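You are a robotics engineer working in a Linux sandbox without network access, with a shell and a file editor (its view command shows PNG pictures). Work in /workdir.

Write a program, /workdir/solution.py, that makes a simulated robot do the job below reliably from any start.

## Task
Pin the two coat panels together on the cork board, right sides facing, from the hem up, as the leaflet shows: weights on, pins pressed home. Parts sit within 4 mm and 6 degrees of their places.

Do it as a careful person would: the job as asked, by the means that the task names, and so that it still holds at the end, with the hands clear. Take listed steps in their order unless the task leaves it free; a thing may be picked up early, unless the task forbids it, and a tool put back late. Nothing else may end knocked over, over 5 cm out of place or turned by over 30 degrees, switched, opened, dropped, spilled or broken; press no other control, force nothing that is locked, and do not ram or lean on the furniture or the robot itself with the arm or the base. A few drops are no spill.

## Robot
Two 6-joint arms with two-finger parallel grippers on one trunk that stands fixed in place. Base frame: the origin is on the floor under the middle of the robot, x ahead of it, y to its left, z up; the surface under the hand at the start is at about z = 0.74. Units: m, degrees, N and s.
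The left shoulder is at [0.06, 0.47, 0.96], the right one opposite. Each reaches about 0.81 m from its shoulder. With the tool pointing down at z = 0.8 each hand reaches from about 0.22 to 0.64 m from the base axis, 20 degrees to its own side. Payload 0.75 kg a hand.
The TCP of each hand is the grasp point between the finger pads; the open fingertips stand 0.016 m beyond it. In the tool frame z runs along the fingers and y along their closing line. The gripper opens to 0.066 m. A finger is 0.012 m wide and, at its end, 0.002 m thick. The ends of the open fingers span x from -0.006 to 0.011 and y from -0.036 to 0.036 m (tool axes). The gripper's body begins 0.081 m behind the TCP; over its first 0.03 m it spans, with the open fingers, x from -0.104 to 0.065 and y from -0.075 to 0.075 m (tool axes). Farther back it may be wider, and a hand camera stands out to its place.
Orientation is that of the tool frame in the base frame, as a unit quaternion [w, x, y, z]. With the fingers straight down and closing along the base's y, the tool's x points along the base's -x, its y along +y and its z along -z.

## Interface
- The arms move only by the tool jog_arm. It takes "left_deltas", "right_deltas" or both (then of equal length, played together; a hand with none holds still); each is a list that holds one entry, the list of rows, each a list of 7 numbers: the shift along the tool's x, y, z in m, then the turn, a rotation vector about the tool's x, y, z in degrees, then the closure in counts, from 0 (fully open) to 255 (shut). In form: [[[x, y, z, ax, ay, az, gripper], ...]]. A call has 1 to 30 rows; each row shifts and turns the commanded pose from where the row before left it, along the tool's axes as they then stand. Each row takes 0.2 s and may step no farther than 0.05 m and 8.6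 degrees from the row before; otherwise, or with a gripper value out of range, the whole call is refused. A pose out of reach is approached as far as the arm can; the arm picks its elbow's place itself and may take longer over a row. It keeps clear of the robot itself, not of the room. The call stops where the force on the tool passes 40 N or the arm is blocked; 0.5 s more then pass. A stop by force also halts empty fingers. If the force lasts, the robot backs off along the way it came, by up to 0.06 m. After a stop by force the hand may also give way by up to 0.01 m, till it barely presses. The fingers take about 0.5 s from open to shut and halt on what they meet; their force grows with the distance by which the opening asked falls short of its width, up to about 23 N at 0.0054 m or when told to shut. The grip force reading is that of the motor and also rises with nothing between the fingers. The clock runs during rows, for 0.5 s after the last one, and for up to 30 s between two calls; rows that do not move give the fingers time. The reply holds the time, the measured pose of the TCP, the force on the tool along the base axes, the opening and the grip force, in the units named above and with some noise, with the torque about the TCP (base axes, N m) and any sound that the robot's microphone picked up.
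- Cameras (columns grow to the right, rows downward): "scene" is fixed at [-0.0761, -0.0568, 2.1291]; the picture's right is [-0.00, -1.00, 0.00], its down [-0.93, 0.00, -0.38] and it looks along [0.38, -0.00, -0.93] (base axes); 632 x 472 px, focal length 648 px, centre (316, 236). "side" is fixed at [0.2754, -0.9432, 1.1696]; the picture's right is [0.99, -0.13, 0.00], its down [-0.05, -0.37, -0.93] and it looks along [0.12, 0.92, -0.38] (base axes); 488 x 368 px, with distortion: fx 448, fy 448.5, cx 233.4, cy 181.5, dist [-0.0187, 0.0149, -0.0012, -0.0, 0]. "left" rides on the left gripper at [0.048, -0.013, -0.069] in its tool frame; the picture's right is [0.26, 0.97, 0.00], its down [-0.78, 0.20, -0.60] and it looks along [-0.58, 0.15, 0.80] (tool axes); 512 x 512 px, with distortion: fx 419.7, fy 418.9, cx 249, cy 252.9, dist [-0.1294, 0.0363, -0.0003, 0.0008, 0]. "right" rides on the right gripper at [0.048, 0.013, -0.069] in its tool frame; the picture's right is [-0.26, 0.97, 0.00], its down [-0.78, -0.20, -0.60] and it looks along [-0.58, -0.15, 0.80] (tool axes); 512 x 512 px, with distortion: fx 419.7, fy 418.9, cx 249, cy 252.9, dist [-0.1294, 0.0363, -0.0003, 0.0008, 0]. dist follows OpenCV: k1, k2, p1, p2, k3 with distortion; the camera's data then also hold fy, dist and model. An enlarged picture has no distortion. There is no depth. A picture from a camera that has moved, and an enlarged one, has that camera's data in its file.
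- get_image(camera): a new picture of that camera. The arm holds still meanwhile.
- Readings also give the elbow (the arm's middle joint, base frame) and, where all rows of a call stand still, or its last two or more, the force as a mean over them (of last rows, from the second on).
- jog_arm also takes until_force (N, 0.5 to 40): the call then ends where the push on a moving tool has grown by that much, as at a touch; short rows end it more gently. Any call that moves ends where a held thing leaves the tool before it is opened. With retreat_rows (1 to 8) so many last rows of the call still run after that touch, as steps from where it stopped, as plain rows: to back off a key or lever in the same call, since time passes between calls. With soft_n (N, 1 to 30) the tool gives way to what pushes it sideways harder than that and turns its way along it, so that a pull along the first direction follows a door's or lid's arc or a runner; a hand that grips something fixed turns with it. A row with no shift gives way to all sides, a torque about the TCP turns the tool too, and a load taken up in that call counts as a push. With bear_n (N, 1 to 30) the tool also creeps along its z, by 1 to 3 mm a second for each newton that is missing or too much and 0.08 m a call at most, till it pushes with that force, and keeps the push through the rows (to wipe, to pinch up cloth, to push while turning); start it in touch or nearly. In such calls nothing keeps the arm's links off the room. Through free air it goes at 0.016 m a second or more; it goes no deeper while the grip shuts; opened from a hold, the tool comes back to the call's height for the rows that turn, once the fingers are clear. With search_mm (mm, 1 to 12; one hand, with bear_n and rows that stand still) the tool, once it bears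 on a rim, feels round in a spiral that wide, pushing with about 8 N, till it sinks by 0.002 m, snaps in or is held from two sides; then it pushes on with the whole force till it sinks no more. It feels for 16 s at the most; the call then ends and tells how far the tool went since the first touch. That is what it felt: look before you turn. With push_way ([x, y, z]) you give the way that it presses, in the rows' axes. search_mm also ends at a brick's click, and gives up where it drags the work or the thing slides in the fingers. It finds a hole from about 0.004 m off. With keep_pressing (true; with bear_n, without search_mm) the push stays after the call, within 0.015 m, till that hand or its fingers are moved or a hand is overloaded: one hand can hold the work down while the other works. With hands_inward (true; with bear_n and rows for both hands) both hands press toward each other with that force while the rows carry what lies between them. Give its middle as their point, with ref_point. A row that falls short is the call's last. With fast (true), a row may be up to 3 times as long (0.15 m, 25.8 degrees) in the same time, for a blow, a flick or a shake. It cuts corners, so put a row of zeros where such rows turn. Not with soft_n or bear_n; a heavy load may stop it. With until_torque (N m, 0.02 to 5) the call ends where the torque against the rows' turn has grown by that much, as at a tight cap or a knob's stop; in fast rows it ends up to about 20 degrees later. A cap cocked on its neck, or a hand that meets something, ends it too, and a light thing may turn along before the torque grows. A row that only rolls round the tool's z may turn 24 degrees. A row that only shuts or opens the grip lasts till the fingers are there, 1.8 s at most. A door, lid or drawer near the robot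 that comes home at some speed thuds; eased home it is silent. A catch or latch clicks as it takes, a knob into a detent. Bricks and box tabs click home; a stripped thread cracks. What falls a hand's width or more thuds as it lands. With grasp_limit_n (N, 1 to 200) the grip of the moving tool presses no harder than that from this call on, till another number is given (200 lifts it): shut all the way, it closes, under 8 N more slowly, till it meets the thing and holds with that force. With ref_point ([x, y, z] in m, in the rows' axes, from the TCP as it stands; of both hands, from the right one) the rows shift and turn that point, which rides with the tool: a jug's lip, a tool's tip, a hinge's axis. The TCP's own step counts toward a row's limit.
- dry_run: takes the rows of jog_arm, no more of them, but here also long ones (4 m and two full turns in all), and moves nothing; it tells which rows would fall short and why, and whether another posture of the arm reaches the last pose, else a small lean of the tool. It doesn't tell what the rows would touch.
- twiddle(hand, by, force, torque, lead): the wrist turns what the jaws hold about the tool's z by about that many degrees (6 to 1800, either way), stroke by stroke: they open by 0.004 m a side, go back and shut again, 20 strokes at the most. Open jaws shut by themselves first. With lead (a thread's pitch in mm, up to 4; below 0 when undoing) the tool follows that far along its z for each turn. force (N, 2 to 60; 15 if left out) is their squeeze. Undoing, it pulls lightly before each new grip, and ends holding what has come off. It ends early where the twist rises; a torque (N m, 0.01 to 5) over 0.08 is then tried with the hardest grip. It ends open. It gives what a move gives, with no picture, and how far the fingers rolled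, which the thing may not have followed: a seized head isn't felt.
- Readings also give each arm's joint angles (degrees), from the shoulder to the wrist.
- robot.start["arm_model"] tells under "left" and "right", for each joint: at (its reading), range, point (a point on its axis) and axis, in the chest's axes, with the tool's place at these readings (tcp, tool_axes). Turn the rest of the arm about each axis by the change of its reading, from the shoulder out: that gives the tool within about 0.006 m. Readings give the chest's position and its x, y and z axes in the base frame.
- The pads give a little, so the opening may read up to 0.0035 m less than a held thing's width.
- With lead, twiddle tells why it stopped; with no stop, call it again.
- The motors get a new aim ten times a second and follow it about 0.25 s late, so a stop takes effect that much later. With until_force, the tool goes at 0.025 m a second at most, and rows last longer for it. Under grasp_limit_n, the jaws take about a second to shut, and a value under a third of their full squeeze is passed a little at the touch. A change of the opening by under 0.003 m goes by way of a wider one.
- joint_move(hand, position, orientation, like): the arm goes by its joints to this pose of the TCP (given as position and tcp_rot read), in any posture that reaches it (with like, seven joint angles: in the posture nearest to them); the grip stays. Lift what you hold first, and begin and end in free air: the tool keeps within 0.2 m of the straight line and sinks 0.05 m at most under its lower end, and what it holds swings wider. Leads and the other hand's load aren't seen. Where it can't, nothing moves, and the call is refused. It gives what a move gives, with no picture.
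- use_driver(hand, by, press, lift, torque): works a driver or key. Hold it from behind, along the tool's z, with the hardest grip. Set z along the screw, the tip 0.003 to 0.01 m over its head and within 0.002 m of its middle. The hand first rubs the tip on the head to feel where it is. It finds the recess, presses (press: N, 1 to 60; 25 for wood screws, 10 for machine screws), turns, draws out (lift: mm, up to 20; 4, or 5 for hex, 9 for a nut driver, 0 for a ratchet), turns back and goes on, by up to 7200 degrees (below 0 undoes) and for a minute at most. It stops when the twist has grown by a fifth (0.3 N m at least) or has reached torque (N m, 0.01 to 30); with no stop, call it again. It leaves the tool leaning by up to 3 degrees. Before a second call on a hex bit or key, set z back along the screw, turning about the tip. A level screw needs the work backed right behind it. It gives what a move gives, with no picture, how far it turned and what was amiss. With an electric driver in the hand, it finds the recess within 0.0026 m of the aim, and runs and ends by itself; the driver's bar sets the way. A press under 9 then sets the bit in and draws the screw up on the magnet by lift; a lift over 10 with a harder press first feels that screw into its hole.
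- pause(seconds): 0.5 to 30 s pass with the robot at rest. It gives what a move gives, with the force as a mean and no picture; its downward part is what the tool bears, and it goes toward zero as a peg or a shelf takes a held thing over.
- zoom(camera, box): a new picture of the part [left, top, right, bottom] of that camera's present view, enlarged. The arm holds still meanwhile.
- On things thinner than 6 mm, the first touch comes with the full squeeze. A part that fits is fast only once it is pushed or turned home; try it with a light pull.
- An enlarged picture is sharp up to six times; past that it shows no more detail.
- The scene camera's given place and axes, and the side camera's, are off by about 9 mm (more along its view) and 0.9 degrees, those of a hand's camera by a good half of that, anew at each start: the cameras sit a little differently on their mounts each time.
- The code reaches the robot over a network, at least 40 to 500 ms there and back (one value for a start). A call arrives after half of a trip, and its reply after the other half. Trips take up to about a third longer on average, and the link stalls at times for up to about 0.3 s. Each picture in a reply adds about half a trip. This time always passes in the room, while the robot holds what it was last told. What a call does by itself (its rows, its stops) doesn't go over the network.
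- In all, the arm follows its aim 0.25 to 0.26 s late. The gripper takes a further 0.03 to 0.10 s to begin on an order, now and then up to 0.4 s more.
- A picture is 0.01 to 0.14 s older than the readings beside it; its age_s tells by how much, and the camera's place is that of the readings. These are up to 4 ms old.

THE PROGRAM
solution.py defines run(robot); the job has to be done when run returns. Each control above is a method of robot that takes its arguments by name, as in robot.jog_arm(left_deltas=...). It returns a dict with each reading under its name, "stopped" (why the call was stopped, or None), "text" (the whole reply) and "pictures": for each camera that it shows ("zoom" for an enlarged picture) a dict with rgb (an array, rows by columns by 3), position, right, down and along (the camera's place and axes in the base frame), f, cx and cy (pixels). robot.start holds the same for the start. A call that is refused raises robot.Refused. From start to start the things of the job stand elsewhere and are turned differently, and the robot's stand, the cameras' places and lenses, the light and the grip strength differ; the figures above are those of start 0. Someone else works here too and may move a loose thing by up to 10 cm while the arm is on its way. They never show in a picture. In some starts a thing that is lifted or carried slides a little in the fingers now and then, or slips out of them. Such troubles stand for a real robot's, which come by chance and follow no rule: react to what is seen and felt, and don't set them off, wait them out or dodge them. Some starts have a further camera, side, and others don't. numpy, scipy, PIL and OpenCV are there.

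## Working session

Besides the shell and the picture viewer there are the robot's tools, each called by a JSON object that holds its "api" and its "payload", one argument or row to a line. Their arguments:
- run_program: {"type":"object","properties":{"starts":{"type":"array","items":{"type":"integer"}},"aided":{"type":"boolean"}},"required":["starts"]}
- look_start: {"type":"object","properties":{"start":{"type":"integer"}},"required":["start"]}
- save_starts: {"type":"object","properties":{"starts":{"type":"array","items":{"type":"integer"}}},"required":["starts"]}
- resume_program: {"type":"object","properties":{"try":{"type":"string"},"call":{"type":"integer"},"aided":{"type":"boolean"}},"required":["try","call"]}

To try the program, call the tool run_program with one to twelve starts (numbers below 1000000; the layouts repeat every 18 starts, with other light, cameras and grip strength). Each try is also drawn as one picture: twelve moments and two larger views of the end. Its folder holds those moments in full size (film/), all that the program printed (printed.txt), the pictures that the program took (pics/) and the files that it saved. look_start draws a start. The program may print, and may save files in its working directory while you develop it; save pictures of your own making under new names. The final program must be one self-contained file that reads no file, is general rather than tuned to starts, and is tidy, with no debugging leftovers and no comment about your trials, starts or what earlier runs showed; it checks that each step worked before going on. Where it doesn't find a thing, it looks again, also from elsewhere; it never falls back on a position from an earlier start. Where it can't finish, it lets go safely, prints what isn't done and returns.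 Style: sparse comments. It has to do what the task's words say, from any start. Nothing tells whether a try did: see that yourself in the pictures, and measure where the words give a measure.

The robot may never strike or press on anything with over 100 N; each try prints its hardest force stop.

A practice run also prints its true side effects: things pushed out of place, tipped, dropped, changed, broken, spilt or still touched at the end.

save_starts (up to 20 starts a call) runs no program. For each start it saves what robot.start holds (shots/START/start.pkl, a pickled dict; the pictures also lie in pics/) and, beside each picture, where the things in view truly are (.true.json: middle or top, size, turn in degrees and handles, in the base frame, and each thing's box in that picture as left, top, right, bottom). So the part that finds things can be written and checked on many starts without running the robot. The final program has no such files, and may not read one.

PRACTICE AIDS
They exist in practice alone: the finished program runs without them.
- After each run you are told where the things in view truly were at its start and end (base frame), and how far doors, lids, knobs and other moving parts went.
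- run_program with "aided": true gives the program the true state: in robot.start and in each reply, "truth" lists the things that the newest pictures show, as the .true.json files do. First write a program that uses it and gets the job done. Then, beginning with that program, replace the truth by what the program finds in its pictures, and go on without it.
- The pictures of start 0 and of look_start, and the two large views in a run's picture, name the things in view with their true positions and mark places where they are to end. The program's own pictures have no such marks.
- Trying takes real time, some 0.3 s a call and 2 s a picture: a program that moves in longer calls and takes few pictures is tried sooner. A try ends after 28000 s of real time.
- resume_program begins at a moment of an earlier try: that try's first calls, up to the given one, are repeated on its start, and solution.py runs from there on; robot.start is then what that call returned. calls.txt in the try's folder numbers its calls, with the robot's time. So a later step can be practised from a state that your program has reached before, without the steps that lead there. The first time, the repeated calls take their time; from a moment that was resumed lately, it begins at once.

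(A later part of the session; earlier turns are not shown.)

```bash
cd /workdir && cat src/g_panels.py src/h_things.py
```

```text
    def misplacement(self, panel):
        """How far the panel's holes have to move."""
        return apply(self.board @ panel.seat, HOLES) - apply(panel.pose, HOLES)

    def locate_panel(self, views, panel):
        room, best = self.room(panel, self.narrow, *self.placed, *self.loose), (None, 0.45)
        enough = 0.75 - 0.02 * len(self.placed)
        for guesses in ([panel.pose] * (panel.pose is not None), None):
            for pose in find_panel(views, panel) if guesses is None else guesses:
                for _ in range(2):
                    pose, share = retrace(views, panel.outline, room.resting(panel, pose), ON_TABLE, enough)
                log(panel.name, share, show(inv(self.board @ panel.seat) @ pose))  # DBG
                best = max(best, (pose, share), key=lambda found: found[1])
                if share > enough:
                    panel.pose = pose
                    return
        panel.pose = best[0]
        if panel.pose is None:
            raise Failure(f"the {panel.name} is not in sight")

    def check_panels(self, panels):
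        """Looks at the board and at panels from above."""
        self.only()
        views = self.overhead.look(np.concatenate([apply(self.board, DOTS), *(p.corners(0.01) for p in panels)]))
        self.locate_board(views)
        for panel in panels[::-1]:
            self.locate_panel(views, panel)

    def glance(self, view, panel, sigma):
        """Corrects a panel's pose with a picture from a hand."""
        case('glance', [view], self.room(), panel, sigma)  # DBG
        pose, share = retrace([view], panel.outline, panel.pose, sigma)
        log('glance', share, show(inv(panel.pose) @ pose))  # DBG
        overlay(view, apply(pose, np.r_[walk(panel.polygon, .005)[0], HOLES]), 'glance')  # DBG
        if share < 0.4:
            raise Failure(f"the {panel.name} is not where it was")
        panel.pose = pose

    def picks(self, arm, panel, depths):
        """Ways to pick a panel up, best first: (cost, place, width, tool pose on it)."""
        room, options = self.room(panel), []
        for depth in depths:
            for cost, x, width, hold in panel.grasps(np.sign(panel.pose[2, 2]), depth):
                cost += arm.access(panel.pose @ hold, RISE)[0] + (depths[0] - depth) / 0.003
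                if np.isfinite(cost):
                    cost += crowding(room, panel.pose @ hold, min(width + 0.01, FULL_OPENING))
                    options.append((cost, x, width, hold))
        return ranked(options)

    def laying(self, arm, panel, hold):
        """(cost, pose) of the place nearest to its seat where a held panel can be laid down."""
        places = [(y, self.board @ shifted(panel.seat, y * Y)) for y in mm(0, 8, 16, 24, 32, 42)]
        return min(((y / 0.01 + arm.access(place @ hold, RISE)[0], place) for y, place in places),
                   key=lambda option: option[0])

    def clasp(self, arm, panel, width, hold):
        """Closes a hand on a panel's edges."""
        arm.glide(panel.pose @ hold, step=0.004)
        armstate(arm, panel.pose @ hold)  # DBG
        if abs(arm.grip(width - 0.008, 4) - width) > 0.004:
            raise Failure(f"the {arm.name} hand missed the {panel.name}")
        hold = inv(panel.pose) @ arm.pose
        arm.load = apply(inv(hold), walk(panel.polygon, 0.02)[0])
        return hold

    def in_hand(self, arm, panel, hold):
        """Checks how a panel sits in the hand."""
        view = arm.photo()
        panel.pose = arm.pose @ inv(hold)
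        self.glance(view, panel, (0.003, 0.002, 0.002, 0.03, 0.05, 0.03))
        return inv(panel.pose) @ arm.pose

    def grip_panel(self, arm, panel, width, hold):
        self.only(arm)
        arm.grip(min(width + 0.01, FULL_OPENING))
        self.approach(arm, panel.pose @ hold)
        arm.glide(shifted(panel.pose @ hold, 0.014 * Z))
        self.glance(arm.photo(), panel, (0.002, 0.002, 0.0005, 0.005, 0.005, 0.02))
        hold = self.clasp(arm, panel, width, hold)
        arm.berth = arm.pose
        return hold

    def take_panel(self, arm, panel, width, hold):
        hold = self.grip_panel(arm, panel, width, hold)
        arm.glide(shifted(arm.pose, RISE), step=0.008)
        return self.in_hand(arm, panel, hold)

    def leave_panel(self, arm, panel, hold, place):
        """Slides a held panel to a place, till its hem meets the rail, and lets go."""
        goal = aim = place @ shifted(hold, OVERRUN)
        for _ in range(3):
            arm.glide(aim, step=0.002, free=False)
            armstate(arm, goal)  # DBG
            panel.pose = arm.pose @ inv(hold)
            if (apply(inv(place) @ panel.pose, HOLES) - HOLES < OVERRUN / 2 + mm(0.3, 1, 9)).all():
                break
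            aim = twisted(aim, 0.5 * twist_between(arm.pose, goal) * (1, 1, 0, 0, 0, 1))
        log('   let go at', show(inv(place) @ panel.pose))  # DBG
        arm.rest()
        self.let_go(arm, 0.012)

    def put_panel(self, arm, panel, hold):
        place, = cheapest([self.laying(arm, panel, hold)], f"lay the {panel.name} down")
        beside = place @ frame(mm(3.5, 3.5, 0))
        self.approach(arm, beside @ hold, panel)
        arm.glide(shifted(beside @ hold, 0.02 * Z))
        hold = self.in_hand(arm, panel, hold)
        tips = apply(place @ hold, hand_points(arm.opening)[0])
        up = Z * max(place[2, 3] - THICK / 2 - tips[:, 2].min(), 0)
        arm.glide(shifted(beside @ hold, up), step=0.004, free=False)
        armstate(arm, shifted(beside @ hold, up))  # DBG
        self.leave_panel(arm, panel, hold, shifted(place, up))

    def carry_panel(self, panel):
        options = [(cost + self.laying(arm, panel, hold)[0], arm, width, hold)
                   for arm in self.arms for cost, _, width, hold in self.picks(arm, panel, mm(5, 1.3))]
        arm, width, hold = cheapest(options, f"carry the {panel.name}")
        log('carry', arm.name, width, show(hold))  # DBG
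        self.put_panel(arm, panel, self.take_panel(arm, panel, width, hold))

    def shift_panel(self, panel):
        """Slides a panel to its seat by its edges, if a hand can get hold of them."""
        seat = self.board @ panel.seat
        for _, arm, width, hold in ranked((cost + arm.access(seat @ hold, RISE)[0], arm, width, hold) for arm in self.arms
                                          for cost, _, width, hold in self.picks(arm, panel, mm(1))):
            log('shift', arm.name, width, show(hold))  # DBG
            self.leave_panel(arm, panel, self.grip_panel(arm, panel, width, hold), seat)
            return True
        return False

    def meeting(self, giver, taker, held, wanted):
        """(cost, pose) of the best place in the air to pass a panel from hand to hand."""
        middle = (giver.stand[:3, 3] + taker.stand[:3, 3]) / 2
        poses = [frame(middle + (ahead, 0, 0), rot(Z, yaw) @ rot(X, 90 * giver.side))
                 for ahead in (0.32, 0.37, 0.42) for yaw in (-15, 0, 15)]
        return min(((giver.access(pose @ held, -0.03 * pose[:3, 2])[0] + taker.access(pose @ wanted, 0.03 * pose[:3, 2])[0],
                     pose) for pose in poses), key=lambda option: option[0])

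    def turn_panel(self, panel):
        """Turns a panel over by passing it from hand to hand, and lays it down."""
        options = []
        for giver, taker in (self.arms, self.arms[::-1]):
            first = self.picks(giver, panel, mm(8, 1.3))[:20]
            second = ranked((cost + self.laying(taker, panel, hold)[0], x, width, hold)
                            for cost, x, width, hold in panel.grasps(1, 0.0045) if first)
            pairs = ranked((a[0] + b[0], a[2:], b[2:]) for a in first for b in second if abs(a[1] - b[1]) > 0.035)
            for cost, a, b in pairs[:20]:
                effort, pose = self.meeting(giver, taker, a[1], b[1])
                options.append((cost + effort, giver, taker, a, b, pose))
        giver, taker, first, (width, hold), pose = cheapest(options, f"turn the {panel.name} over")
        log('turn', giver.name, show(first[1]), show(hold), show(pose))  # DBG
        held, across = self.take_panel(giver, panel, *first), pose[:3, 2]
        taker.grip(min(width + 0.016, FULL_OPENING))
        self.approach(giver, pose @ held, panel, rise=-0.01 * across)
        giver.glide(pose @ held)
        self.approach(taker, pose @ hold, panel, rise=0.09 * across)
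        held = self.in_hand(giver, panel, held)
        taker.glide(panel.pose @ shifted(hold, 0.014 * Z))
        self.glance(taker.photo(), panel, (0.002, 0.002, 0.002, 0.02, 0.02, 0.02))
        hold = self.clasp(taker, panel, width, hold)
        taker.berth = self.laying(taker, panel, hold)[1] @ shifted(hold, mm(4, 4, 2))
        giver.release(FULL_OPENING)
        giver.glide(shifted(giver.pose, -0.08 * across))
        self.park(giver)
        self.put_panel(taker, panel, self.in_hand(taker, panel, hold))

    def pushes(self, panel):
        """Pushes on the panel's edge, best first: (error left, point, direction, distance)."""
        holes, middle = apply(panel.pose, HOLES), apply(panel.pose, panel.centre)
        wanted, options = lift(self.misplacement(panel) + self.board[:3, :3] @ OVERRUN / 3).ravel(), []
        points, normals = walk(panel.polygon, 0.006)
        straight = (np.roll(normals, 1, 0) * np.roll(normals, -1, 0)).sum(1) > 0.9
        for point, normal in zip(apply(panel.pose, points[straight]), normals[straight] @ panel.pose[:3, :3].T):
            for slant in (-20, -10, 0, 10, 20):
                way = rot(Z, slant) @ unit(lift(-normal))
                turning = np.cross(point - middle, way)[2] / GYRATION ** 2 * Z
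                effect = (way + np.cross(turning, holes - middle)).ravel()
                amount = min(effect @ wanted / (effect @ effect), 0.045, 0.15 / max(norm(turning), 1e-6))
                if amount > 0:
                    stroke = amount * (way + np.cross(turning, point - middle))
                    options.append((norm(wanted - amount * effect) / norm(wanted), point, unit(stroke), norm(stroke), normal))
        return ranked(options)

    def push_panel(self, panel):
        """Nudges a panel toward its seat with the shut fingertips, if there is a push that helps."""
        room, options = self.room(panel), []
        for left, point, way, distance, normal in self.pushes(panel)[:80]:
            if left > 0.7 or options and 10 * left + 0.5 > options[0][0]:
                break
            for arm, tilt, turn in product(self.arms, (0, 25, 40, 50), (-30, 0, 30)):
                pose = reaching(point, lean(arm.bearing(point) + turn, tilt), THICK / 2)
                toe = apply(pose, FINGER_END) - point
                low, high = (min(toe[toe[:, 2] < height], key=normal.dot) for height in (0, THICK / 2))
                pose = shifted(pose, -lift(low + high) / 2)
                start, end = shifted(pose, -0.005 * way), shifted(pose, distance * way)
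                cost = 10 * left + ((low - high) @ normal / 0.001) ** 2 + max(arm.access(p, RISE)[0] for p in (start, end))
                if np.isfinite(cost):
                    cost += max(crowding(room, p, 0) for p in (start, end))
                    options = ranked(options + [(cost, arm, start, end, way)])
        if not options:
            return False
        _, arm, start, end, way = options[0]
        log('push', arm.name, apply(start, TIP) * 1000, apply(end, TIP) * 1000, angle(end[:3, 2], -Z))  # DBG
        self.only(arm)
        arm.grip(0)
        self.approach(arm, start)
        arm.glide(shifted(start, -0.003 * Z), step=0.008, free=False)
        armstate(arm, start)  # DBG
        aim = shifted(end, -0.003 * Z)
        for _ in range(4):
            arm.glide(aim, step=0.003, free=False)
            armstate(arm, end)  # DBG
            short = (apply(end, TIP) - apply(arm.pose, TIP)) @ way
            if short < 0.0003:
                break
            aim = shifted(aim, min(short, 0.001) * way)
        arm.glide(shifted(end, 0.006 * Z - 0.004 * way), shifted(end, RISE - 0.004 * way))
        panel.pose = shifted(panel.pose, (end - start)[:3, 3] - 0.005 * way)
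        return True

    def arrange(self, panels, tolerances, first_hole=0):
        """Brings panels to their seats, looking after each move; returns how far off their holes remain."""
        def error(panel):
            return norm(self.misplacement(panel)[first_hole:]).max()

        for tolerance in tolerances:
            for _, panel in ranked((-error(panel), panel) for panel in panels if error(panel) > tolerance):
                astray = error(panel) > 0.055 or abs(self.misplacement(panel)[:, 2]).max() > 0.0025
                if panel.pose[2, 2] < 0 and not self.placed:
                    self.turn_panel(panel)
                elif astray and not self.placed:
                    self.carry_panel(panel)
                elif not (self.push_panel(panel) or self.shift_panel(panel)):
                    continue
                self.check_panels(panels)
                break
        return max(map(error, panels))

    def lay_panel(self, index):
        if self.arrange(self.panels[:index + 1], mm(3, 0.9, 0.9, 1, 1.1, 1.2, 1.4, 1.6, 1.8)) > 0.0025:
            raise Failure(f"the {self.panels[index].name} does not come to its place")

    def find_loose(self, views, area):
        room, points = self.room(), plane(*area, 0.001, 0.008)
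        for kind in (Weight("brass"), Pin("red"), Pin("white")):
            taken = [apply(thing.pose, 0.7 * thing.surface) for thing in self.loose + self.placed]
            poses = kind.search(views, room, points, np.concatenate([apply(self.board, DOTS), *taken]))
            self.loose += [type(kind)(kind.colour, pose) for pose in poses]
        log('loose', *['%s%s%s' % (t.colour[0], (t.pose[:3, 3] * 1000).round().astype(int), '^' * int(abs(t.pose[2, 2]) > .5)) for t in self.loose])  # DBG

    def further_looks(self):
        """Views with the areas that they show: wider from above, then with the hands' cameras."""
        self.only()
        yield self.overhead.look(plane(*WIDER_AREA, 0.005, 0), 4.0), WIDER_AREA
        for y, x in product((-0.33, -0.16, 0, -0.5, 0.16, 0.33), (-0.12, 0.1)):
            arm, target = self.arms[y <= 0], np.array([x, y, 0])
            for _, q in ranked((strain(q), q) for q in self.viewpoints(arm, [target]))[:1]:
                self.only(arm)
                arm.grip(FULL_OPENING)
                self.travel(arm, q)
                yield [arm.photo()], (target - 0.14, target + 0.14)

    def supply(self, kind):
        """The loose things of one kind, looked for anew if none is known."""
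        looks = self.further_looks()
        while not (things := [thing for thing in self.loose if thing.name == kind.name]):
            look = next(looks, None)
            if look is None:
                raise Failure(f"no {kind.name} is in sight")
            self.find_loose(*look)
        return things

    def roll(self, arm, room, pose, width, hold, rise=None, extra=lambda tool: 0):
        """(cost, pose) of the best way round to grip or leave a round thing that has a pose."""
        options = []
        turns = np.arange(0, 360, 15)
        if abs(pose[2, 2]) > 0.98:
            turns = heading(pose[:2, :2].T @ (pose - arm.stand)[:2, 3]) + np.r_[-24:25:4, 30:331:15]
        for turn in turns:
            turned = pose @ frame(rotation=rot(Z, turn))
            tool = turned @ hold
            if tool[2, 2] < -0.45:
                way = lead_in(tool) if rise is None else rise
                failed = sum(2 + 2 * (norm(twist_between(tool, other)[3:]) < 0.25)
                             for other in self.shunned if norm(apply(tool, TIP) - apply(other, TIP)) < 0.012)
                options.append((arm.access(tool, way)[0] + (tool[2, 1] / 0.3) ** 2 + failed + extra(tool), turned, way))
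        best = np.inf, pose
        for cost, turned, way in ranked(options):
            if cost < best[0]:
                cost += crowding(room, turned @ hold, width, way)
                best = (cost, turned) if cost < best[0] else best
        return best

    def close_up(self, arm, thing, margin=0.01):
        reach = norm(thing.profile).max() + margin
        return arm.photo(thing.pose[:3, 3] + reach * np.r_[np.eye(3), -np.eye(3)] @ arm.pose[:3, :3].T)

    def inspect(self, arm, thing):
        """Corrects the pose of a round thing at rest with a hand's camera."""
        view, room, spot = self.close_up(arm, thing), self.room(thing), thing.pose[:3, 3]
        case('inspect', [view], room, thing)  # DBG
        _, pose = max((thing.settle(view, room, spot, spot - self.overhead.lens.pose[:3, 3], widths)
                       for widths in (ROUGH, SHARP)), key=lambda found: found[0])
        log('inspect', thing.name, spot * 1000, 'now', (pose - thing.pose)[:3, 3] * 1000, angle(thing.pose[:3, 2], pose[:3, 2]))  # DBG
        drawn(view, thing, pose, 'take')  # DBG
        if not thing.shown(view, room, pose, 0.38, 0.15):
            self.shunned.append(shifted(arm.pose, -lead_in(arm.pose)))
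            raise Failure(f"the {thing.name} is not where it was")
        thing.pose = pose

    def held(self, arm, thing, hold):
        """Checks how a round thing sits in the hand."""
        thing.pose = arm.pose @ inv(hold)
        view, room = self.close_up(arm, thing, 0.003), self.room(thing)
        if arm.opening < 0.015:
            view.hidden = []
        thing.pose = arm.pose @ inv(hold)
        case('held', [view], room, thing)  # DBG
        pose = thing.refine([view], room, thing.pose, IN_HAND, (0, -14, 14))
        seen, ray = thing.shown(view, room, pose), unit((pose - view.pose)[:3, 3])
        pose = shifted(pose, ray * (ray @ (thing.pose - pose)[:3, 3]))
        log('held', show(inv(thing.pose) @ pose), arm.opening)  # DBG
        drawn(view, thing, pose, 'held')  # DBG
        if abs(arm.opening - thing.width) > 0.009 or not seen:
            raise Failure(f"the {thing.name} slipped")
        thing.pose = pose
        return inv(pose) @ arm.pose

    def seize(self, arm, thing, width, hold):
        self.only(arm)
        room = self.room(thing)
        pose, = cheapest([self.roll(arm, room, thing.pose, width + SLACK, hold)], f"grip the {thing.name}")
        arm.grip(width + SLACK)
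        self.approach(arm, pose @ hold, rise=lead_in(pose @ hold))
        self.inspect(arm, thing)
        pose, = cheapest([self.roll(arm, room, thing.pose, width + SLACK, hold,
                                    extra=lambda tool: (norm(twist_between(arm.pose, tool)[3:]) / 0.2) ** 2)],
                         f"grip the {thing.name}")
        tool = pose @ hold
        if norm(twist_between(arm.pose, tool)[3:]) > 0.15:
            self.approach(arm, tool, rise=lead_in(tool))
        thing.pose = pose
        return self.close_on(arm, thing, width, tool)

    def close_on(self, arm, thing, width, tool):
        """Closes a hand on a round thing; returns how it is held."""
        arm.glide(shifted(tool, 0.35 * lead_in(tool)), step=0.008)
        armstate(arm, shifted(tool, 0.35 * lead_in(tool)))  # DBG
        for _ in range(2):
            arm.glide(tool, step=0.004)
            armstate(arm, tool)  # DBG
            if (miss := norm(apply(arm.pose, TIP) - apply(tool, TIP))) < 0.0012:
                break
        if miss > 0.004 or abs(arm.grip(width - 0.008, 4) - width) > 0.004:
            self.shunned.append(tool)
            raise Failure(f"the {arm.name} hand missed the {thing.name}")
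        armstate(arm, tool)  # DBG
        slip = (apply(inv(tool) @ arm.pose, TIP) - TIP) * (1, 0, 1)
        hold, arm.berth = inv(thing.pose) @ tool @ frame(slip), arm.pose
        arm.load = apply(inv(hold), np.r_[thing.surface, [thing.profile[0, 1] * Z]])
        return hold

    def tug(self, arm, tool, heights, seconds=0):
        """Pulls lightly upward from a pose; tells whether the hand came along."""
        for height in heights:
            arm.glide(shifted(tool, height * Z), step=0.003, free=False)
            if seconds:
                self.rig.call("pause", seconds=seconds)
            log('   tug', (apply(arm.pose, TIP) - apply(tool, TIP)) * 1000, arm.read('force'), arm.opening * 1000)  # DBG
            if (apply(arm.pose, TIP) - apply(tool, TIP))[2] < height - 0.004:
                return False
        return True

    def levers(self, arm, pin):
        """Ways to lever a stuck pin out across the block: (cost, arc of tool poses)."""
        room, foot = self.room(pin), apply(pin.pose, pin.foot)
        if pin.pose[2, 2] < 0.5:
            out = unit(lift(pin.pose[:3, 2]))
            ways = [(abs(tilt - 15) / 15, reaching(pin.pose[:3, 3], lean(heading(-out), tilt), 0.002), foot, 32 * out)
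                    for tilt in (-5, 5, 15, 25)]
        else:
            ways = [(side * (foot[1] - BLOCK[:, 1].mean()) / 0.015 + (tilt / 25) ** 2, reaching(foot, lean(0, tilt), 0),
                     foot + 0.007 * side * Y, 63 * side * Y) for side in (-1, 1) for tilt in (0, 10, 20, 30)]
        for cost, tool, pivot, toward in ways:
            arc = [placing(pivot, pivot, rot(np.cross(Z, toward), part)) @ tool for part in LEVER]
            gap = room.gap(apply(arc[-3], hand_points(pin.width)[1]))
            cost += max(arm.access(pose, 0.01 * Z)[0] for pose in arc) + (max(0.003 - gap, 0) / 0.005) ** 2
            log('   lever', toward, angle(tool[:3, 2], -Z), cost, gap * 1000)  # DBG
            yield cost, arc

    def pry(self, arm, pin):
        """Grips a stuck pin anew and rolls the hand slowly over till it comes out; returns how it is held."""
        self.let_go(arm)
        arc, = cheapest(self.levers(arm, pin), f"free the {pin.name}")
        self.approach(arm, arc[0], rise=lead_in(arc[0]))
        self.inspect(arm, pin)
        arc, = cheapest(self.levers(arm, pin), f"free the {pin.name}")
        hold = self.close_on(arm, pin, pin.width, arc[0])
        arm.berth = None
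        if not any(self.tug(arm, pose, mm(9, 18), 6) for pose in arc[1:]):
            self.let_go(arm, 0.012)
            raise Failure(f"the {pin.name} does not come out of the block")
        return hold

    def free_spots(self):
        room = self.room()
        return [spot for spot in STAGES
                if room.floor(np.concatenate([circle(spot, radius) for radius in mm(6, 13, 20)])).max() < 0.001]

    def take(self, arm, thing, width, hold):
        hold = self.seize(arm, thing, width, hold)
        in_block = isinstance(thing, Pin) and outside(BLOCK, apply(thing.pose, thing.point))[0] < 0.003
        if in_block and not any(self.tug(arm, arm.berth, mm(5.5, 12)) for _ in range(2)):
            self.shunned.append(arm.berth)
            hold, room = self.pry(arm, thing), self.room(thing)
            places = [(k - tilt / 20, frame(lift(spot, height), rot(Z, arm.bearing(lift(spot))) @ rot(Y, -tilt)))
                      for k, spot in enumerate(self.free_spots()) for tilt, height in Pin.slants]
            arm.berth = cheapest([self.roll(arm, room, place, width + SLACK, hold, RISE, lambda _: cost)
                                  for cost, place in places], f"put the {thing.name} down")[0] @ hold
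            raise Failure(f"the {thing.name} was stuck in the block")
        arm.glide(shifted(arm.berth, RISE), step=0.008)
        return self.held(arm, thing, hold)

    def let_go(self, arm, slack=SLACK):
        arm.release(slack)
        arm.glide(shifted(arm.pose, lead_in(arm.pose)), step=0.006)

    def put(self, arm, thing, width, hold, place):
        room = self.room(thing)
        place, = cheapest([self.roll(arm, room, place, width + SLACK, hold, RISE)], f"put the {thing.name} down")
        self.approach(arm, place @ hold, thing)
        arm.glide(shifted(place @ hold, 0.012 * Z))
        hold = self.held(arm, thing, hold)
        arm.glide(shifted(place @ hold, 0.003 * Z), step=0.004)
        armstate(arm, place @ hold)  # DBG
        arm.glide(place @ hold, step=0.002, free=False)
        armstate(arm, place @ hold)  # DBG
        thing.pose = place
        self.let_go(arm)

    def seating(self, arm, room, seat, width, hold):
        """(cost, pose) of the best way round to bring a held thing to its seat, or else nearly there."""
        for short in mm(0, 3):
            cost, pose = self.roll(arm, room, shifted(seat, short * Z), width + 0.002, hold, 0.025 * Z,
                                   lambda tool: (heading(tool[:3, 2] + 0.01 * X) / 80) ** 6)
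            if np.isfinite(cost):
                break
        return cost + short / 0.001, shifted(pose, -short * Z)

    def pickups(self, things, holds, count):
        """The best ways to get one of the things into one of the holds: (cost, arm, thing, width, hold)."""
        options, rooms = [], [self.room(thing) for thing in things]
        for (cost, arm, width, hold), (thing, room) in product(ranked(holds), zip(things, rooms)):
            if len(options) < count or cost < options[-1][0]:
                cost += self.roll(arm, room, thing.pose, width + SLACK, hold)[0]
                options = ranked(options + [(cost, arm, thing, width, hold)])[:count]
        return options

    def restage(self, things, holds):
        """Moves one of the things to a free place, where it can be taken in one of the holds."""
        firsts = self.pickups(things, [(cost, arm, width, hold) for arm in self.arms
                                       for cost, width, hold in things[0].grasps(False)], 5)
        holds = ranked({hold[1]: hold for hold in holds[::-1]}.values())
        room, options = self.room(), []
        for spot in self.free_spots():
            poses = [frame(lift(spot, height), turn) for turn, height, _ in things[0].stances() if abs(turn[2, 2]) < 0.5]
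            seconds = self.pickups([type(things[0])("", pose) for pose in poses], holds, 8)
            options += [(cost + then + self.roll(arm, room, staged.pose, width + SLACK, hold, RISE)[0],
                         arm, thing, width, hold, staged.pose)
                        for cost, arm, thing, width, hold in firsts for then, _, staged, _, _ in seconds]
            if any(option[0] < firsts[0][0] + holds[0][0] + 4 for option in options):
                break
        arm, thing, width, hold, place = cheapest(options, f"get hold of a {things[0].name}")
        log('restage', arm.name, thing.name, show(thing.pose), 'to', show(place), 'hold', show(hold))  # DBG
        self.put(arm, thing, width, self.take(arm, thing, width, hold), place)

    def fetch(self, kind, seat):
        """Takes a loose thing in a hold that suits its seat: (arm, thing, hold)."""
        things = self.supply(kind)
        things = self.on_board(things) or things
        room = self.room(*things)
        holds = ranked((cost + self.seating(arm, room, seat, width, hold)[0], arm, width, hold)
                       for arm in self.arms for cost, width, hold in kind.grasps(True))
        direct = self.pickups(things, holds, 1)
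        if holds and (not direct or direct[0][0] > holds[0][0] + 7):
            self.restage(things, holds)
            direct = self.pickups(things, holds, 1)
        arm, thing, width, hold = cheapest(direct, f"set a {kind.name}")
        log('fetch', arm.name, thing.name, direct[0][0], 'tilt', angle(hold[:3, 2], -Z), 'h', apply(hold, TIP)[2] * 1000)  # DBG
        return arm, thing, self.take(arm, thing, width, hold)

    def standing(self, kind, seat, within):
        """A loose thing of this kind that stands upright at a seat, if there is one."""
        return next((thing for thing in self.loose if thing.name == kind.name and abs(thing.pose[2, 2]) > 0.98
                     and norm((thing.pose - seat)[:2, 3]) < within), None)

    def set_weight(self, ring, tolerance):
        kind, seat = Weight("brass"), self.board @ frame(ring + THICK * Z - Weight.foot)
        if not self.standing(kind, seat, tolerance):
            arm, weight, hold = self.fetch(kind, seat)
            self.put(arm, weight, weight.width, hold, seat)
            self.inspect(arm, weight)
        if not (weight := self.standing(kind, seat, tolerance)):
            raise Failure("the weight is not on its ring")
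        log('WEIGHT', (weight.pose - seat)[:3, 3] * 1000, angle(weight.pose[:3, 2], Z))  # DBG
        self.loose.remove(weight)
        self.placed.append(weight)
```

```bash
cd /workdir && cat src/i_pins.py src/dbg.py exp/full.py exp/pry.py build.sh
```

```text
    def lookout(self, arm, tool, point):
        """(cost, posture) of the best place for the other hand's camera to look across one hand's work."""
        other, room, options = self.arms[arm is self.left], self.room(*self.loose), [(np.inf, None)]
        busy, hand = apply(tool, np.concatenate(hand_points(0.02))[::2]), np.concatenate(hand_points(FULL_OPENING))[::2]
        for across, tilt, distance in product(range(40, 141, 10), range(12, 61, 8), mm(190, 220, 250, 290, 340)):
            turn = lean(heading(tool[:3, 2]) + across * arm.side, tilt)
            pose = placing(other.mount[:3, 3], point - distance * turn @ other.gaze, turn)
            q = other.solve(pose)
            if q is not None and norm(apply(pose, hand)[:, None, :2] - busy[:, :2]).min() > 0.025:
                hidden = room.cast(lift(circle(point, 0.004), point[2] + 0.001), -turn @ other.gaze) < distance
                options.append((strain(q) + ((across - 90) / 30) ** 2 + ((tilt - 30) / 15) ** 2 + distance / 0.1
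                                + 5 * hidden.mean(), q))
        return min(options, key=lambda option: option[0])

    def two_views(self, arm, mouth):
        """Pictures of a hole from both hands, set against its rim; the working hand's comes last."""
        other = self.arms[arm is self.left]
        other.grip(FULL_OPENING)
        self.travel(other, *cheapest([self.lookout(arm, arm.pose, mouth)], "watch the pin"))
        other.rest()
        around = np.concatenate([lift(circle(mouth, 0.011), mouth[2] + z) for z in (-0.002, 0.042)])
        views = other.photo(around), arm.photo(around)
        views[0].hidden, views[1].hidden = views[0].hidden + views[1].hidden, []
        rim, inward = rims([np.zeros(3)], HOLE_RADIUS, 24)
        outline = rim, inward, 0.0002 * np.cross(Z, inward), np.full(len(rim), 0.0001)
        for view in views:
            hole, share, _ = trace([view], lambda *_: outline, frame(mouth), np.repeat([0.001, 1e-5], 3), mm(1.6, 0.8, 0.4))
            ray = unit(mouth - view.pose[:3, 3])
            off = np.cross(ray, np.cross(hole[:3, 3] - mouth, ray))
            log('   hole', share, off * 1000)  # DBG
            if share > 0.6:
                view.pose = shifted(view.pose, -off)
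            self.unsure |= share <= 0.6 or norm(off) > 0.0009
        return views

    def sight(self, arm, pin, hold, mouth):
        """How a pin is held, seen from two sides against the hole that it is to enter."""
        _, own = views = self.two_views(arm, mouth)
        room, pin.pose = self.room(pin), arm.pose @ inv(hold)
        guess = pin.pose  # DBG
        case('sight', views, room, pin)  # DBG
        pin.pose = pin.refine(views, room, pin.pose, IN_HAND, (0, -8, 8))
        log('sight', show(inv(guess) @ pin.pose), 'point', (apply(pin.pose, pin.point) - mouth) * 1000, 'axis', np.degrees(pin.pose[:2, 2]))  # DBG
        for v, n in zip(views, 'ab'): drawn(v, pin, pin.pose, n, lift(circle(mouth, HOLE_RADIUS), mouth[2]))  # DBG
        if abs(arm.opening - pin.width) > 0.004 or not pin.shown(own, room, pin.pose):
            raise Failure(f"the {pin.name} slipped")
        return inv(pin.pose) @ arm.pose

    def press(self, arm, tool, point):
        """Leads a point of the tool straight down to its place in a pose and presses, till a pin snaps home."""
        snaps = self.rig.snaps

        def miss():
            return apply(arm.pose, point) - apply(tool, point)

        def stroke(way, bias):
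            for start, end in zip(STROKE, STROKE[1:]):
                heights, forces, limits = np.linspace(start, end, 5)[1:].T
                going = arm.sink([shifted(tool, bias + z * Z) for z in heights], forces, way)
                log('   press', forces[-1], miss() * 1000, arm.read('force'))  # DBG
                if not going or self.rig.snaps > snaps or not -0.0025 < miss()[2] < limits[-1]:
                    break
                bias = bias - 0.4 * lift(miss())
            return self.rig.snaps > snaps or miss()[2] < STROKE[-1, 2]

        for attempt in range(14):
            hover = (STROKE[0, 0] + 0.003 * (attempt == 0)) * Z
            way = arm.poise(shifted(tool, arm.bias + hover))
            off = miss() - hover
            log('   poise', off * 1000)  # DBG
            if attempt and norm(off[:2]) < 0.00065 + 0.00005 * attempt:
                if stroke(way, arm.bias - off * Z):
                    return arm.rest()
                break
            arm.bias = np.clip(arm.bias - max(0.7 / (1 + attempt / 2), 0.4) * off, -0.005, 0.005)
        arm.glide(shifted(arm.pose, 0.008 * Z), shifted(tool, HOVER), step=0.004, free=False)
        raise Miss("the pin does not go into its hole")

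    def insert(self, arm, pin, seat, hold, mouth):
        for tries_left in (3, 2, 1, 0):
            hold = self.sight(arm, pin, hold, mouth)
            self.only(arm)
            try:
                return self.press(arm, seat @ hold, apply(inv(hold), pin.point))
            except Miss:
                self.unsure = True
                if not tries_left:
                    raise

    def thumb(self, pin, seat):
        """Presses a pin that stands in its hole home with the shut fingertips."""
        room, top, options = self.room(pin), apply(seat, -pin.foot), []
        for arm, tilt, turn in product(self.arms, (15, 30, 42, 52), (-20, 0, 20)):
            tool = placing(TIP_CORNERS[1], top, lean(arm.bearing(top) + turn, tilt))
            options.append((arm.access(tool, lead_in(tool))[0] + crowding(room, tool, 0) + (tilt / 50) ** 2, arm, tool))
        arm, tool = cheapest(options, "press the pin home")
        self.only(arm)
        arm.grip(0.03)
        self.approach(arm, tool, rise=lead_in(tool))
        self.check_pin(arm, pin, seat)
        arm.grip(0)
        self.press(arm, tool, TIP_CORNERS[1])
        arm.glide(shifted(arm.pose, lead_in(tool)))
        arm.grip(0.03)
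        if self.check_pin(arm, pin, seat) > 0.002:
            raise Failure(f"the {pin.name} does not go home")

    def check_pin(self, arm, pin, seat):
        """Looks at a pin in its hole; returns how far it stands above its seat."""
        pin.pose = seat
        view, room = self.close_up(arm, pin, 0.003), self.room(pin)
        case('check', [view], room, pin)  # DBG
        pin.pose = pin.refine([view], room, seat, IN_HOLE)
        drawn(view, pin, pin.pose, 'end')  # DBG
        log('PIN', len(self.placed) - 1, (pin.pose - seat)[:3, 3] * 1000, np.degrees(pin.pose[:2, 2]))  # DBG
        height = (pin.pose - seat)[2, 3]
        if height < -0.003 or not pin.shown(view, room, pin.pose):
            raise Failure(f"the {pin.name} does not stand in its hole")
        return height

    def bring_pin(self, index, seat):
        if self.unsure or index < 3:
            self.check_panels(self.panels)
            self.arrange(self.panels, mm(1.4, 1.6), index)
        self.unsure = False
        mouth = apply(self.narrow.pose, HOLES[index] + THICK / 2 * Z)
        arm, pin, hold = self.fetch(Pin(PIN_COLOURS[index]), seat)
        # The needle has to find both the panels' holes and the one in the cork.
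        aim = shifted(seat, 0.4 * lift(mouth - seat[:3, 3]))
        aim, = cheapest([self.seating(arm, self.room(pin), aim, pin.width, hold)], f"set the {pin.name}")
        self.approach(arm, aim @ hold, pin, rise=0.03 * Z)
        arm.glide(shifted(aim @ hold, HOVER))
        snaps = self.rig.snaps
        self.insert(arm, pin, aim, hold, mouth)
        self.let_go(arm, 0.005)
        self.snapped = index if self.rig.snaps > snaps else None
        self.check_pin(arm, pin, seat)
        return pin

    def set_pin(self, index):
        seat = self.board @ frame(HOLES[index] + 2 * THICK * Z - Pin.foot)
        pin = self.standing(Pin(PIN_COLOURS[index]), seat, 0.005) or self.bring_pin(index, seat)
        if self.snapped != index:
            self.thumb(pin, seat)
        pin.pose = seat
        self.loose.remove(pin)
        self.placed.append(pin)

    def clear(self):
        """Puts back what the hands hold and takes them out of the way."""
        for arm in sorted(self.arms, key=lambda arm: arm.berth is not None):
            if arm.berth is None:
                arm.release(SLACK * bool(arm.closure < 255))
            if arm.pose[2, 3] < 0.06:
                arm.glide(shifted(arm.pose, 0.03 * Z))
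            elif arm.pose[2, 2] > -0.45:
                arm.glide(shifted(arm.pose, 0.06 * arm.side * Y))
            if arm.berth is not None and arm.opening > FULL_OPENING * (1 - arm.closure / 255) + 0.002:
                self.approach(arm, arm.berth)
                arm.glide(shifted(arm.berth, 0.001 * Z), step=0.005, free=False)
                self.let_go(arm)
            arm.release(0)
            self.park(arm)

    def review(self):
        """Finds the weights afresh."""
        self.placed = [thing for thing in self.placed if isinstance(thing, Pin)]
        self.recover()

    def recover(self):
        self.clear()
        self.look_round(self.overhead.look(plane(*WORK_AREA, 0.005, 0), 4.0))

    def attempt(self, step):
        """Does a step, looking round afresh after each failure; tells whether it was done."""
        for failures in range(7):
            try:
                if failures and self.board is not None:
                    self.recover()
                step()
                return True
            except (Failure, self.rig.robot.Refused) as failure:
                print(f"Setback: {failure}.")
                log('FAILURE', failure); truth(self, True)  # DBG
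        return False

    def steps(self):
        yield "find the kit", self.survey
        for arm in self.arms:
            yield f"calibrate the {arm.name} arm", partial(self.calibrate, arm)
        for index, panel in enumerate(self.panels):
            yield f"lay the {panel.name}", partial(self.lay_panel, index)
        for index, ring in enumerate(RINGS):
            yield f"set weight {index + 1}", partial(self.set_weight, ring, 0.0022)
        for index in range(len(HOLES)):
            yield f"set pin {index + 1}", partial(self.set_pin, index)
        yield "look the work over", self.review
        for index, ring in enumerate(RINGS):
            yield f"check weight {index + 1}", partial(self.set_weight, ring, 0.0033)


def run(robot):
    job = Job(robot)
    steps = list(job.steps())
    while steps and job.attempt(steps[0][1]):
        steps.pop(0)
    job.attempt(job.clear)
    print("Not done: " + ", ".join(name for name, _ in steps) + "." if steps else "The panels are pinned together.")
import time, pickle
np.set_printoptions(precision=2, suppress=True, linewidth=220)
LOG = open('log.txt', 'w'); T0 = time.time(); NC = [0]
def log(*a): print('[%d %.0f/%.0f]' % (NC[0], time.time() - T0, time.process_time()), *[round(float(v), 3) if isinstance(v, (float, np.floating)) else v for v in a], file=LOG, flush=True)
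def show(T): return '%s %s' % ((T[:3, 3] * 1000).round(1), np.degrees(turn_of(T)).round(1))
_call = Rig.call
def call(self, control, **k):
    NC[0] += 1
    try: r = _call(self, control, **k)
    except Exception as e:
        NC[0] -= 1; log('REFUSED', control, e); raise
    if r.get('stopped'): log('STOPPED', control, r['stopped'][:75])
    extra = [l for l in r['text'].split('\n') if 'clock' in r and not l.startswith(('clock', 'left_', 'right_', 'chest', 'left joints', 'right joints', 'stops so far'))]
    if extra and not r.get('stopped'): log('NOTE', control, extra)
    if r.get('truth'): self.truth = r['truth']
    return r
Rig.call = call
def side(job, P, k=6):
    if 'side' not in job.rig.robot.start['pictures']: return
    v = View(job.rig.robot.start['pictures']['side']); v.pose = job.right.stand @ inv(job.right.shoulder) @ v.given
    job.rig.picture('side', zoom_box(v, v.project(np.array([P])), v.size[0] / k))
def armstate(a, goal=None):
    log('  ', a.name[0], *(('miss', ((apply(a.pose, TIP) - apply(goal, TIP)) * 1000).round(1), round(float(np.degrees(norm(twist_between(goal, a.pose)[3:]))), 1)) if goal is not None else (a.q.round(),)), 'F', np.round(a.read('force')).astype(int), 'o', round(a.opening * 1000, 1))
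VERBOSE = False
def overlay(view, pts, name, k=1):
    img = cv2.resize(view.rgb, None, fx=k, fy=k, interpolation=cv2.INTER_CUBIC)
    for p in view.project(pts): cv2.circle(img, tuple(np.round((p + .5) * k - .5).astype(int).tolist()), 1, (0, 255, 255), -1)
    cv2.imwrite('k%03d_%s.png' % (NC[0], name), np.clip(img[..., ::-1], 0, 255).astype(np.uint8))
def keep(job, arm, panel, name):
    pts = np.r_[panel.corners(), apply(panel.pose, HOLES)]
    overlay(arm.photo(), pts, name)
def drawn(view, thing, pose, name, more=np.zeros((0, 3))):
    overlay(view, np.r_[apply(pose, thing.contour(apply(inv(pose), view.pose[:3, 3]))[0]), more], name)
class _P(pickle.Pickler):
    def persistent_id(s, o):
        if o is s.robot: return 'robot'
        if isinstance(o, type) and globals().get(o.__name__) is o and o.__module__ == Rig.__module__: return o.__name__
def dump(job, name, what=None):
    with open(name + '.pkl', 'wb') as f:
        p = _P(f); p.robot = job.rig.robot; p.dump((job if what is None else what, NC[0]))
    log('dump', name)
def load(robot, path):
    u = pickle.Unpickler(open(path, 'rb')); u.persistent_load = lambda n: robot if n == 'robot' else globals()[n]
    job, NC[0] = u.load(); return job
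def truth(job, everything=False):
    """true places relative to the nominal board, in mm"""
    T = job.rig.call('get_image', camera='scene').get('truth')
    if not T: return
    T = T if isinstance(T, list) else T.get('things', T)
    mat = lift(np.round(((job.right.shoulder @ inv(job.right.stand))[:3, 3] - (.44, .01, 0)) / .05) * .05 + (.44, .01, 0), .752); out = []
    for t in T:
        c = np.array(t['centre']) - mat; n = t['name']
        if 'pinning' in n: out.append('board %s %.0f' % (c[:2] * 1000, t['yaw'] + 90))
        elif 'panel' in n: out.append('%s %s %.0f/%d' % (n.split()[1], (c * 1000).round().astype(int), t['yaw'] + 90, t['tilt']))
        elif 'tilt' in t and 'kit' not in n and (everything or abs(c[1]) < .1):
            d = min((c - h for h in (RINGS if 'weight' in n else HOLES)), key=norm) if abs(c[1]) < .1 else c
            out.append('%s%s/%d' % (n[0], (d * 1000).round().astype(int), t['tilt']))
    log('TRUTH', ' '.join(out))
_load = load
def load(robot, path):
    job = _load(robot, path)
    if not hasattr(job, 'snapped'):
        job.panels = job.wide, job.narrow; job.shunned = []; job.snapped = None
        for a in job.arms: a.gaze = a.mount[:3, :3] @ unit(np.array([0, -0.3, 1]))
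    return job

def case(name, views, room, thing, more=None):
    packed = [dict(rgb=v.rgb.astype(np.uint8), f=v.f, c=v.c, dist=v.dist, pose=v.pose, hidden=v.hidden) for v in views]
    pickle.dump((packed, room.__dict__, type(thing).__name__, getattr(thing, "colour", (thing.name, more)), thing.pose), open('c%03d_%s.pkl' % (NC[0], name), 'wb'))
FROM, UNTIL = None, 99
def run(robot):
    job, first = (load(robot, '/workdir/runs/%s/step%d.pkl' % FROM), FROM[1] + 1) if FROM else (Job(robot), 0)
    go(job, first)
def go(job, first):
    for k, (name, step) in list(enumerate(job.steps()))[first:UNTIL + 1]:
        ok = job.attempt(step); log('STEP', k, name, ok, 'clock', job.rig.reading['clock'])
        if not ok: break
        pass
        dump(job, 'step%d' % k)
    job.attempt(job.clear); truth(job, True); log('END', ok, 'snaps', job.rig.snaps)
START = None
WEDGED = mm((36,-342),(-14,-371),(94,-298),(-56,-290),(-14,-340),(37,-294),(19,-308),(-14,-333))
def wedged(job):
    return min((t for t in job.loose if isinstance(t, Pin)), key=lambda t: norm((WEDGED - t.pose[:2, 3]) * (3, 1)).min())
def run(robot):
    if START: job = load(robot, '/workdir/runs/%s/step2.pkl' % START)
    else:
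        job = Job(robot); job.survey(); job.calibrate(job.right); dump(job, 'step2')
    def take(pin):
        holds = [(c + 5 * (not f), job.right, w, h) for f in (True, False) for c, w, h in pin.grasps(f)]
        try: job.take(*job.pickups([pin], holds, 1)[0][1:]); log('TAKEN')
        except Failure as e: log('FAILURE', e)
    pin = wedged(job)
    take(pin); job.recover(); truth(job, True)
    for p in [t for t in job.loose if isinstance(t, Pin) and t.pose[2, 2] > .9][:1]: take(p)
    log('END')
#!/bin/bash
# usage: build.sh [experiment.py]  -> debug build with the experiment's run() last
cd /workdir; cat src/[a-z]_*.py src/dbg.py $1 > solution.py; python3 -m py_compile solution.py
```

```bash
cd /workdir && cat off.py tmp/ed.py S L R K; ls runs | tail -12; grep -n "inspect\|FAILURE\|lever\|tug" runs/045_start46/log.txt | tail -70 | cut -c1-150
```

```text
"""offline helpers"""
import glob, json, os, pickle, sys
import numpy as np
from PIL import Image
src = ''.join(open(f).read() for f in sorted(glob.glob('/workdir/src/[a-z]_*.py')))
open('/workdir/tmp/lib.py', 'w').write(src)
exec(compile(src, '/workdir/tmp/lib.py', 'exec'))
np.set_printoptions(precision=2, suppress=True, linewidth=220)
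def log(*a): print(*[round(float(v), 3) if isinstance(v, (float, np.floating)) else v for v in a])
def show(T): return '%s %s' % ((T[:3, 3] * 1000).round(1), np.degrees(turn_of(T)).round(1))
def keep(*a, **k): pass
def pic(f):
    d = json.load(open(f[:-4] + '.json')); d['rgb'] = np.array(Image.open(f).convert('RGB')); return d
class Replay:
    def __init__(s, run):
        s.files = [f for f in sorted(glob.glob(run + '/pics/*.png')) if '/000_' not in f]
        s.robot = s; s.start = {'pictures': {'scene': pic(run + '/pics/000_scene.png')}}
    def picture(s, cam, box=None): return View(pic(s.files.pop(0)))
def save(name, img, k=1):
    im = Image.fromarray(np.clip(img, 0, 255).astype(np.uint8))
    if k != 1: im = im.resize((int(im.width * k), int(im.height * k)), Image.BICUBIC)
    im.save('/workdir/tmp/' + name)
def dots(view, pts, k=1, img=None, col=(0, 255, 255), r=1):
    img = cv2.resize(view.rgb, None, fx=k, fy=k, interpolation=cv2.INTER_CUBIC) if img is None else img
    for p in view.project(pts):
        cv2.circle(img, tuple(np.round(((p + .5) * k - .5)).astype(int).tolist()), r, col, -1)
    return img
def tile(ims, cols):
    h = max(i.shape[0] for i in ims); w = max(i.shape[1] for i in ims)
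    M = np.zeros((h * ((len(ims) + cols - 1) // cols), w * cols, 3), np.float32)
    for k, i in enumerate(ims): M[k // cols * h:k // cols * h + i.shape[0], k % cols * w:k % cols * w + i.shape[1]] = i
    return M
def unpickle(path):
    u = pickle.Unpickler(open('/workdir/runs/' + path, 'rb')); u.persistent_load = lambda n: None if n == 'robot' else globals()[n]
    return u.load()[0]

def case(*a): pass
def uncase(path):
    packed, r, kind, colour, pose = pickle.load(open(path, 'rb')); views = []
    for d in packed:
        v = View(dict(rgb=d['rgb'], f=1, cx=0, cy=0, right=X, down=Y, along=Z, position=X)); d.pop('rgb'); v.__dict__.update(d); views.append(v)
    room = Room.__new__(Room); room.__dict__.update(r)
    return views, room, globals()[kind](colour, pose)
def sub(f, a, b):
    s = open('/workdir/src/'+f).read(); assert s.count(a) == 1, (f, a, s.count(a)); open('/workdir/src/'+f,'w').write(s.replace(a, b))
def cut(f, a, b, new):
    """replaces from a up to (not including) b"""
    s = open('/workdir/src/'+f).read(); i = s.index(a); j = s.index(b, i + 1) if b else len(s)
    open('/workdir/src/'+f,'w').write(s[:i] + new + s[j:])
#!/bin/bash
# S runprefix : short summary of each try
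for d in /workdir/runs/$1*; do echo "== $(basename $d)"; grep -A12 Traceback $d/printed.txt | tail -6
grep -E "${2:-FAILURE|STOPPED|END}" $d/log.txt | tr -s ' ' | sed -E 's/\[ /[/g; s/ \]/]/g' | cut -c1-170
grep STEP $d/log.txt | sed -E 's/^\[([0-9]+) ([0-9]+)\/[0-9]+\] STEP ([0-9]+).*/\3:\1@\2/' | xargs
grep TRUTH $d/log.txt | tail -1 | tr -s ' ' | sed -E 's/\[ /[/g; s/ \]/]/g'; done
#!/bin/bash
# L [regex to show] [run dir glob] : latest log
d=$(ls -d /workdir/runs/${2:-}* | tail -1); tail -8 $d/printed.txt
if [ -n "$1" ]; then grep -E "$1" $d/log.txt; else grep -vE "\] +(fix|cheapest|shown|seen|board|dump|[lr] miss|NOTE|hole|press [035].0) " $d/log.txt; fi | tr -s ' ' | sed -E 's/^\[([0-9]+) [0-9\/]+\]/\1/; s/\[ /[/g; s/ \]/]/g' | cut -c1-330
#!/bin/bash
# R run from to [exclude regex]
awk -F'[][ ]' -v a=$2 -v b=$3 '$2>=a && $2<=b' /workdir/runs/$1/log.txt | grep -vE "\] +(${4:-fix|cheapest|seen|board|dump})" | tr -s ' ' | sed -E 's/^\[([0-9]+) [0-9\/]+\]/\1/; s/\[ /[/g; s/ \]/]/g' | cut -c1-${W:-170}
#!/bin/bash
# K run from to [cols] [scale] [regex]: montage of the debug pictures in a range of calls
cd /workdir/runs/$1; f=$(ls k*.png | grep -E "${6:-.}" | awk -v a=$2 -v b=$3 '{n=substr($0,2)+0} n>=a && n<=b' | sort -V); python3 /workdir/mont.py /workdir/tmp/m.png ${4:-5} ${5:-0.5} $f
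044_start16
044_start17
044_start3
044_start5
045_start37
045_start39
045_start40
045_start44
045_start46
045_start47
045_start48
045_start51
155:[185 702/67] inspect brass weight [ 85.14 323.14  14.  ] now [ 0.83  1.2  -0.  ] 0.0
172:[200 738/70] inspect brass weight [-114.66   25.26   32.  ] now [ 0.11 -0.39 -0.  ] 0.0
181:[204 751/75] inspect brass weight [-38.85 417.    14.  ] now [ 0.71  1.43 -0.  ] 0.0
197:[217 789/80] inspect brass weight [-51.67  16.18  32.  ] now [-1.3  -1.37 -0.  ] 0.0
209:[224 805/84] inspect red pin [  -9.73 -312.19   24.  ] now [-0.91  1.07 -0.  ] 1.593
216:[229 834/84]    tug [-0.82 -0.92  1.42] [1.9, -0.2, -4.2] 9.9
217:[230 840/84]    tug [-1.13 -1.1   2.31] [1.5, -0.8, -3.4] 9.9
218:[231 844/84]    tug [-0.93 -0.15  9.57] [1.2, -0.2, -1.0] 9.9
250:[260 958/94] inspect white pin [ -80.58 -434.38    5.5 ] now [-0.1   1.53  0.  ] 0.196
290:[294 1114/102] inspect white pin [  40.68 -312.25   24.  ] now [-1.47  1.22  0.  ] 0.733
296:[298 1128/103]    tug [0.52 0.2  4.86] [0.9, -0.6, -0.7] 9.9
297:[299 1133/103]    tug [ 1.54  0.38 12.11] [2.6, 0.0, -1.2] 9.9
325:[324 1246/114] inspect white pin [-170.04 -346.04    5.5 ] now [-0.36  1.86  0.  ] 0.116
359:[354 1483/125] inspect red pin [ 107.76 -281.75    5.5 ] now [-0.41  0.56 -0.  ] 0.497
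398:[389 1736/135] inspect white pin [ -53.89 -285.77    5.5 ] now [-1.61 -0.34 -0.  ] 0.061
405:[394 1762/135]    tug [-0.43 -0.04  0.38] [3.0, 0.7, -10.1] 9.9
406:[395 1775/135]    tug [-0.38 -0.01  0.58] [1.7, -0.2, -9.2] 9.9
407:[397 1786/136]    lever [ 0.21 32.    0.  ] 5.0 1.503 39.324
408:[397 1786/136]    lever [ 0.21 32.    0.  ] 5.0 0.867 25.05
409:[397 1786/136]    lever [ 0.21 32.    0.  ] 15.0 0.226 10.343
410:[397 1786/136]    lever [ 0.21 32.    0.  ] 25.0 2.006 -2.216
413:[400 1794/139] inspect white pin [ -55.5  -286.11    5.5 ] now [-1.22 -2.33  0.  ] 0.447
415:[400 1794/139]    lever [-0.04 32.    0.  ] 5.0 1.504 39.325
416:[400 1794/139]    lever [-0.04 32.    0.  ] 5.0 0.868 25.052
417:[400 1794/139]    lever [-0.04 32.    0.  ] 15.0 0.228 10.344
418:[400 1794/139]    lever [-0.04 32.    0.  ] 25.0 1.318 -0.157
423:[403 1812/139] FAILURE the right hand missed the white pin
441:[420 1902/169] inspect white pin [   0.03 -452.88   -0.  ] now [ 0.51 -2.88 -0.  ] 0.761
451:[426 1915/170] FAILURE the white pin slipped
470:[450 2007/203] inspect white pin [   0.6  -453.89   -0.  ] now [ 0.7  -3.29  0.  ] 0.801
479:[455 2020/204] FAILURE the white pin slipped
498:[479 2101/231] inspect white pin [   0.88 -454.19   -0.  ] now [-3.41 -0.71  0.  ] 1.199
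508:[485 2112/232] FAILURE the white pin slipped
527:[509 2184/257] inspect white pin [   1.69 -453.81    0.  ] now [ 0.49 -3.11 -0.  ] 1.25
537:[515 2195/258] FAILURE the white pin slipped
556:[539 2290/289] inspect white pin [   0.75 -453.93   -0.  ] now [-3.57 -0.86  0.  ] 2.591
565:[544 2299/290] FAILURE the white pin slipped
584:[568 2370/314] inspect white pin [   2.44 -454.92   -0.  ] now [-3.54 -0.61 -0.  ] 2.481
594:[574 2382/315] FAILURE the white pin slipped
```

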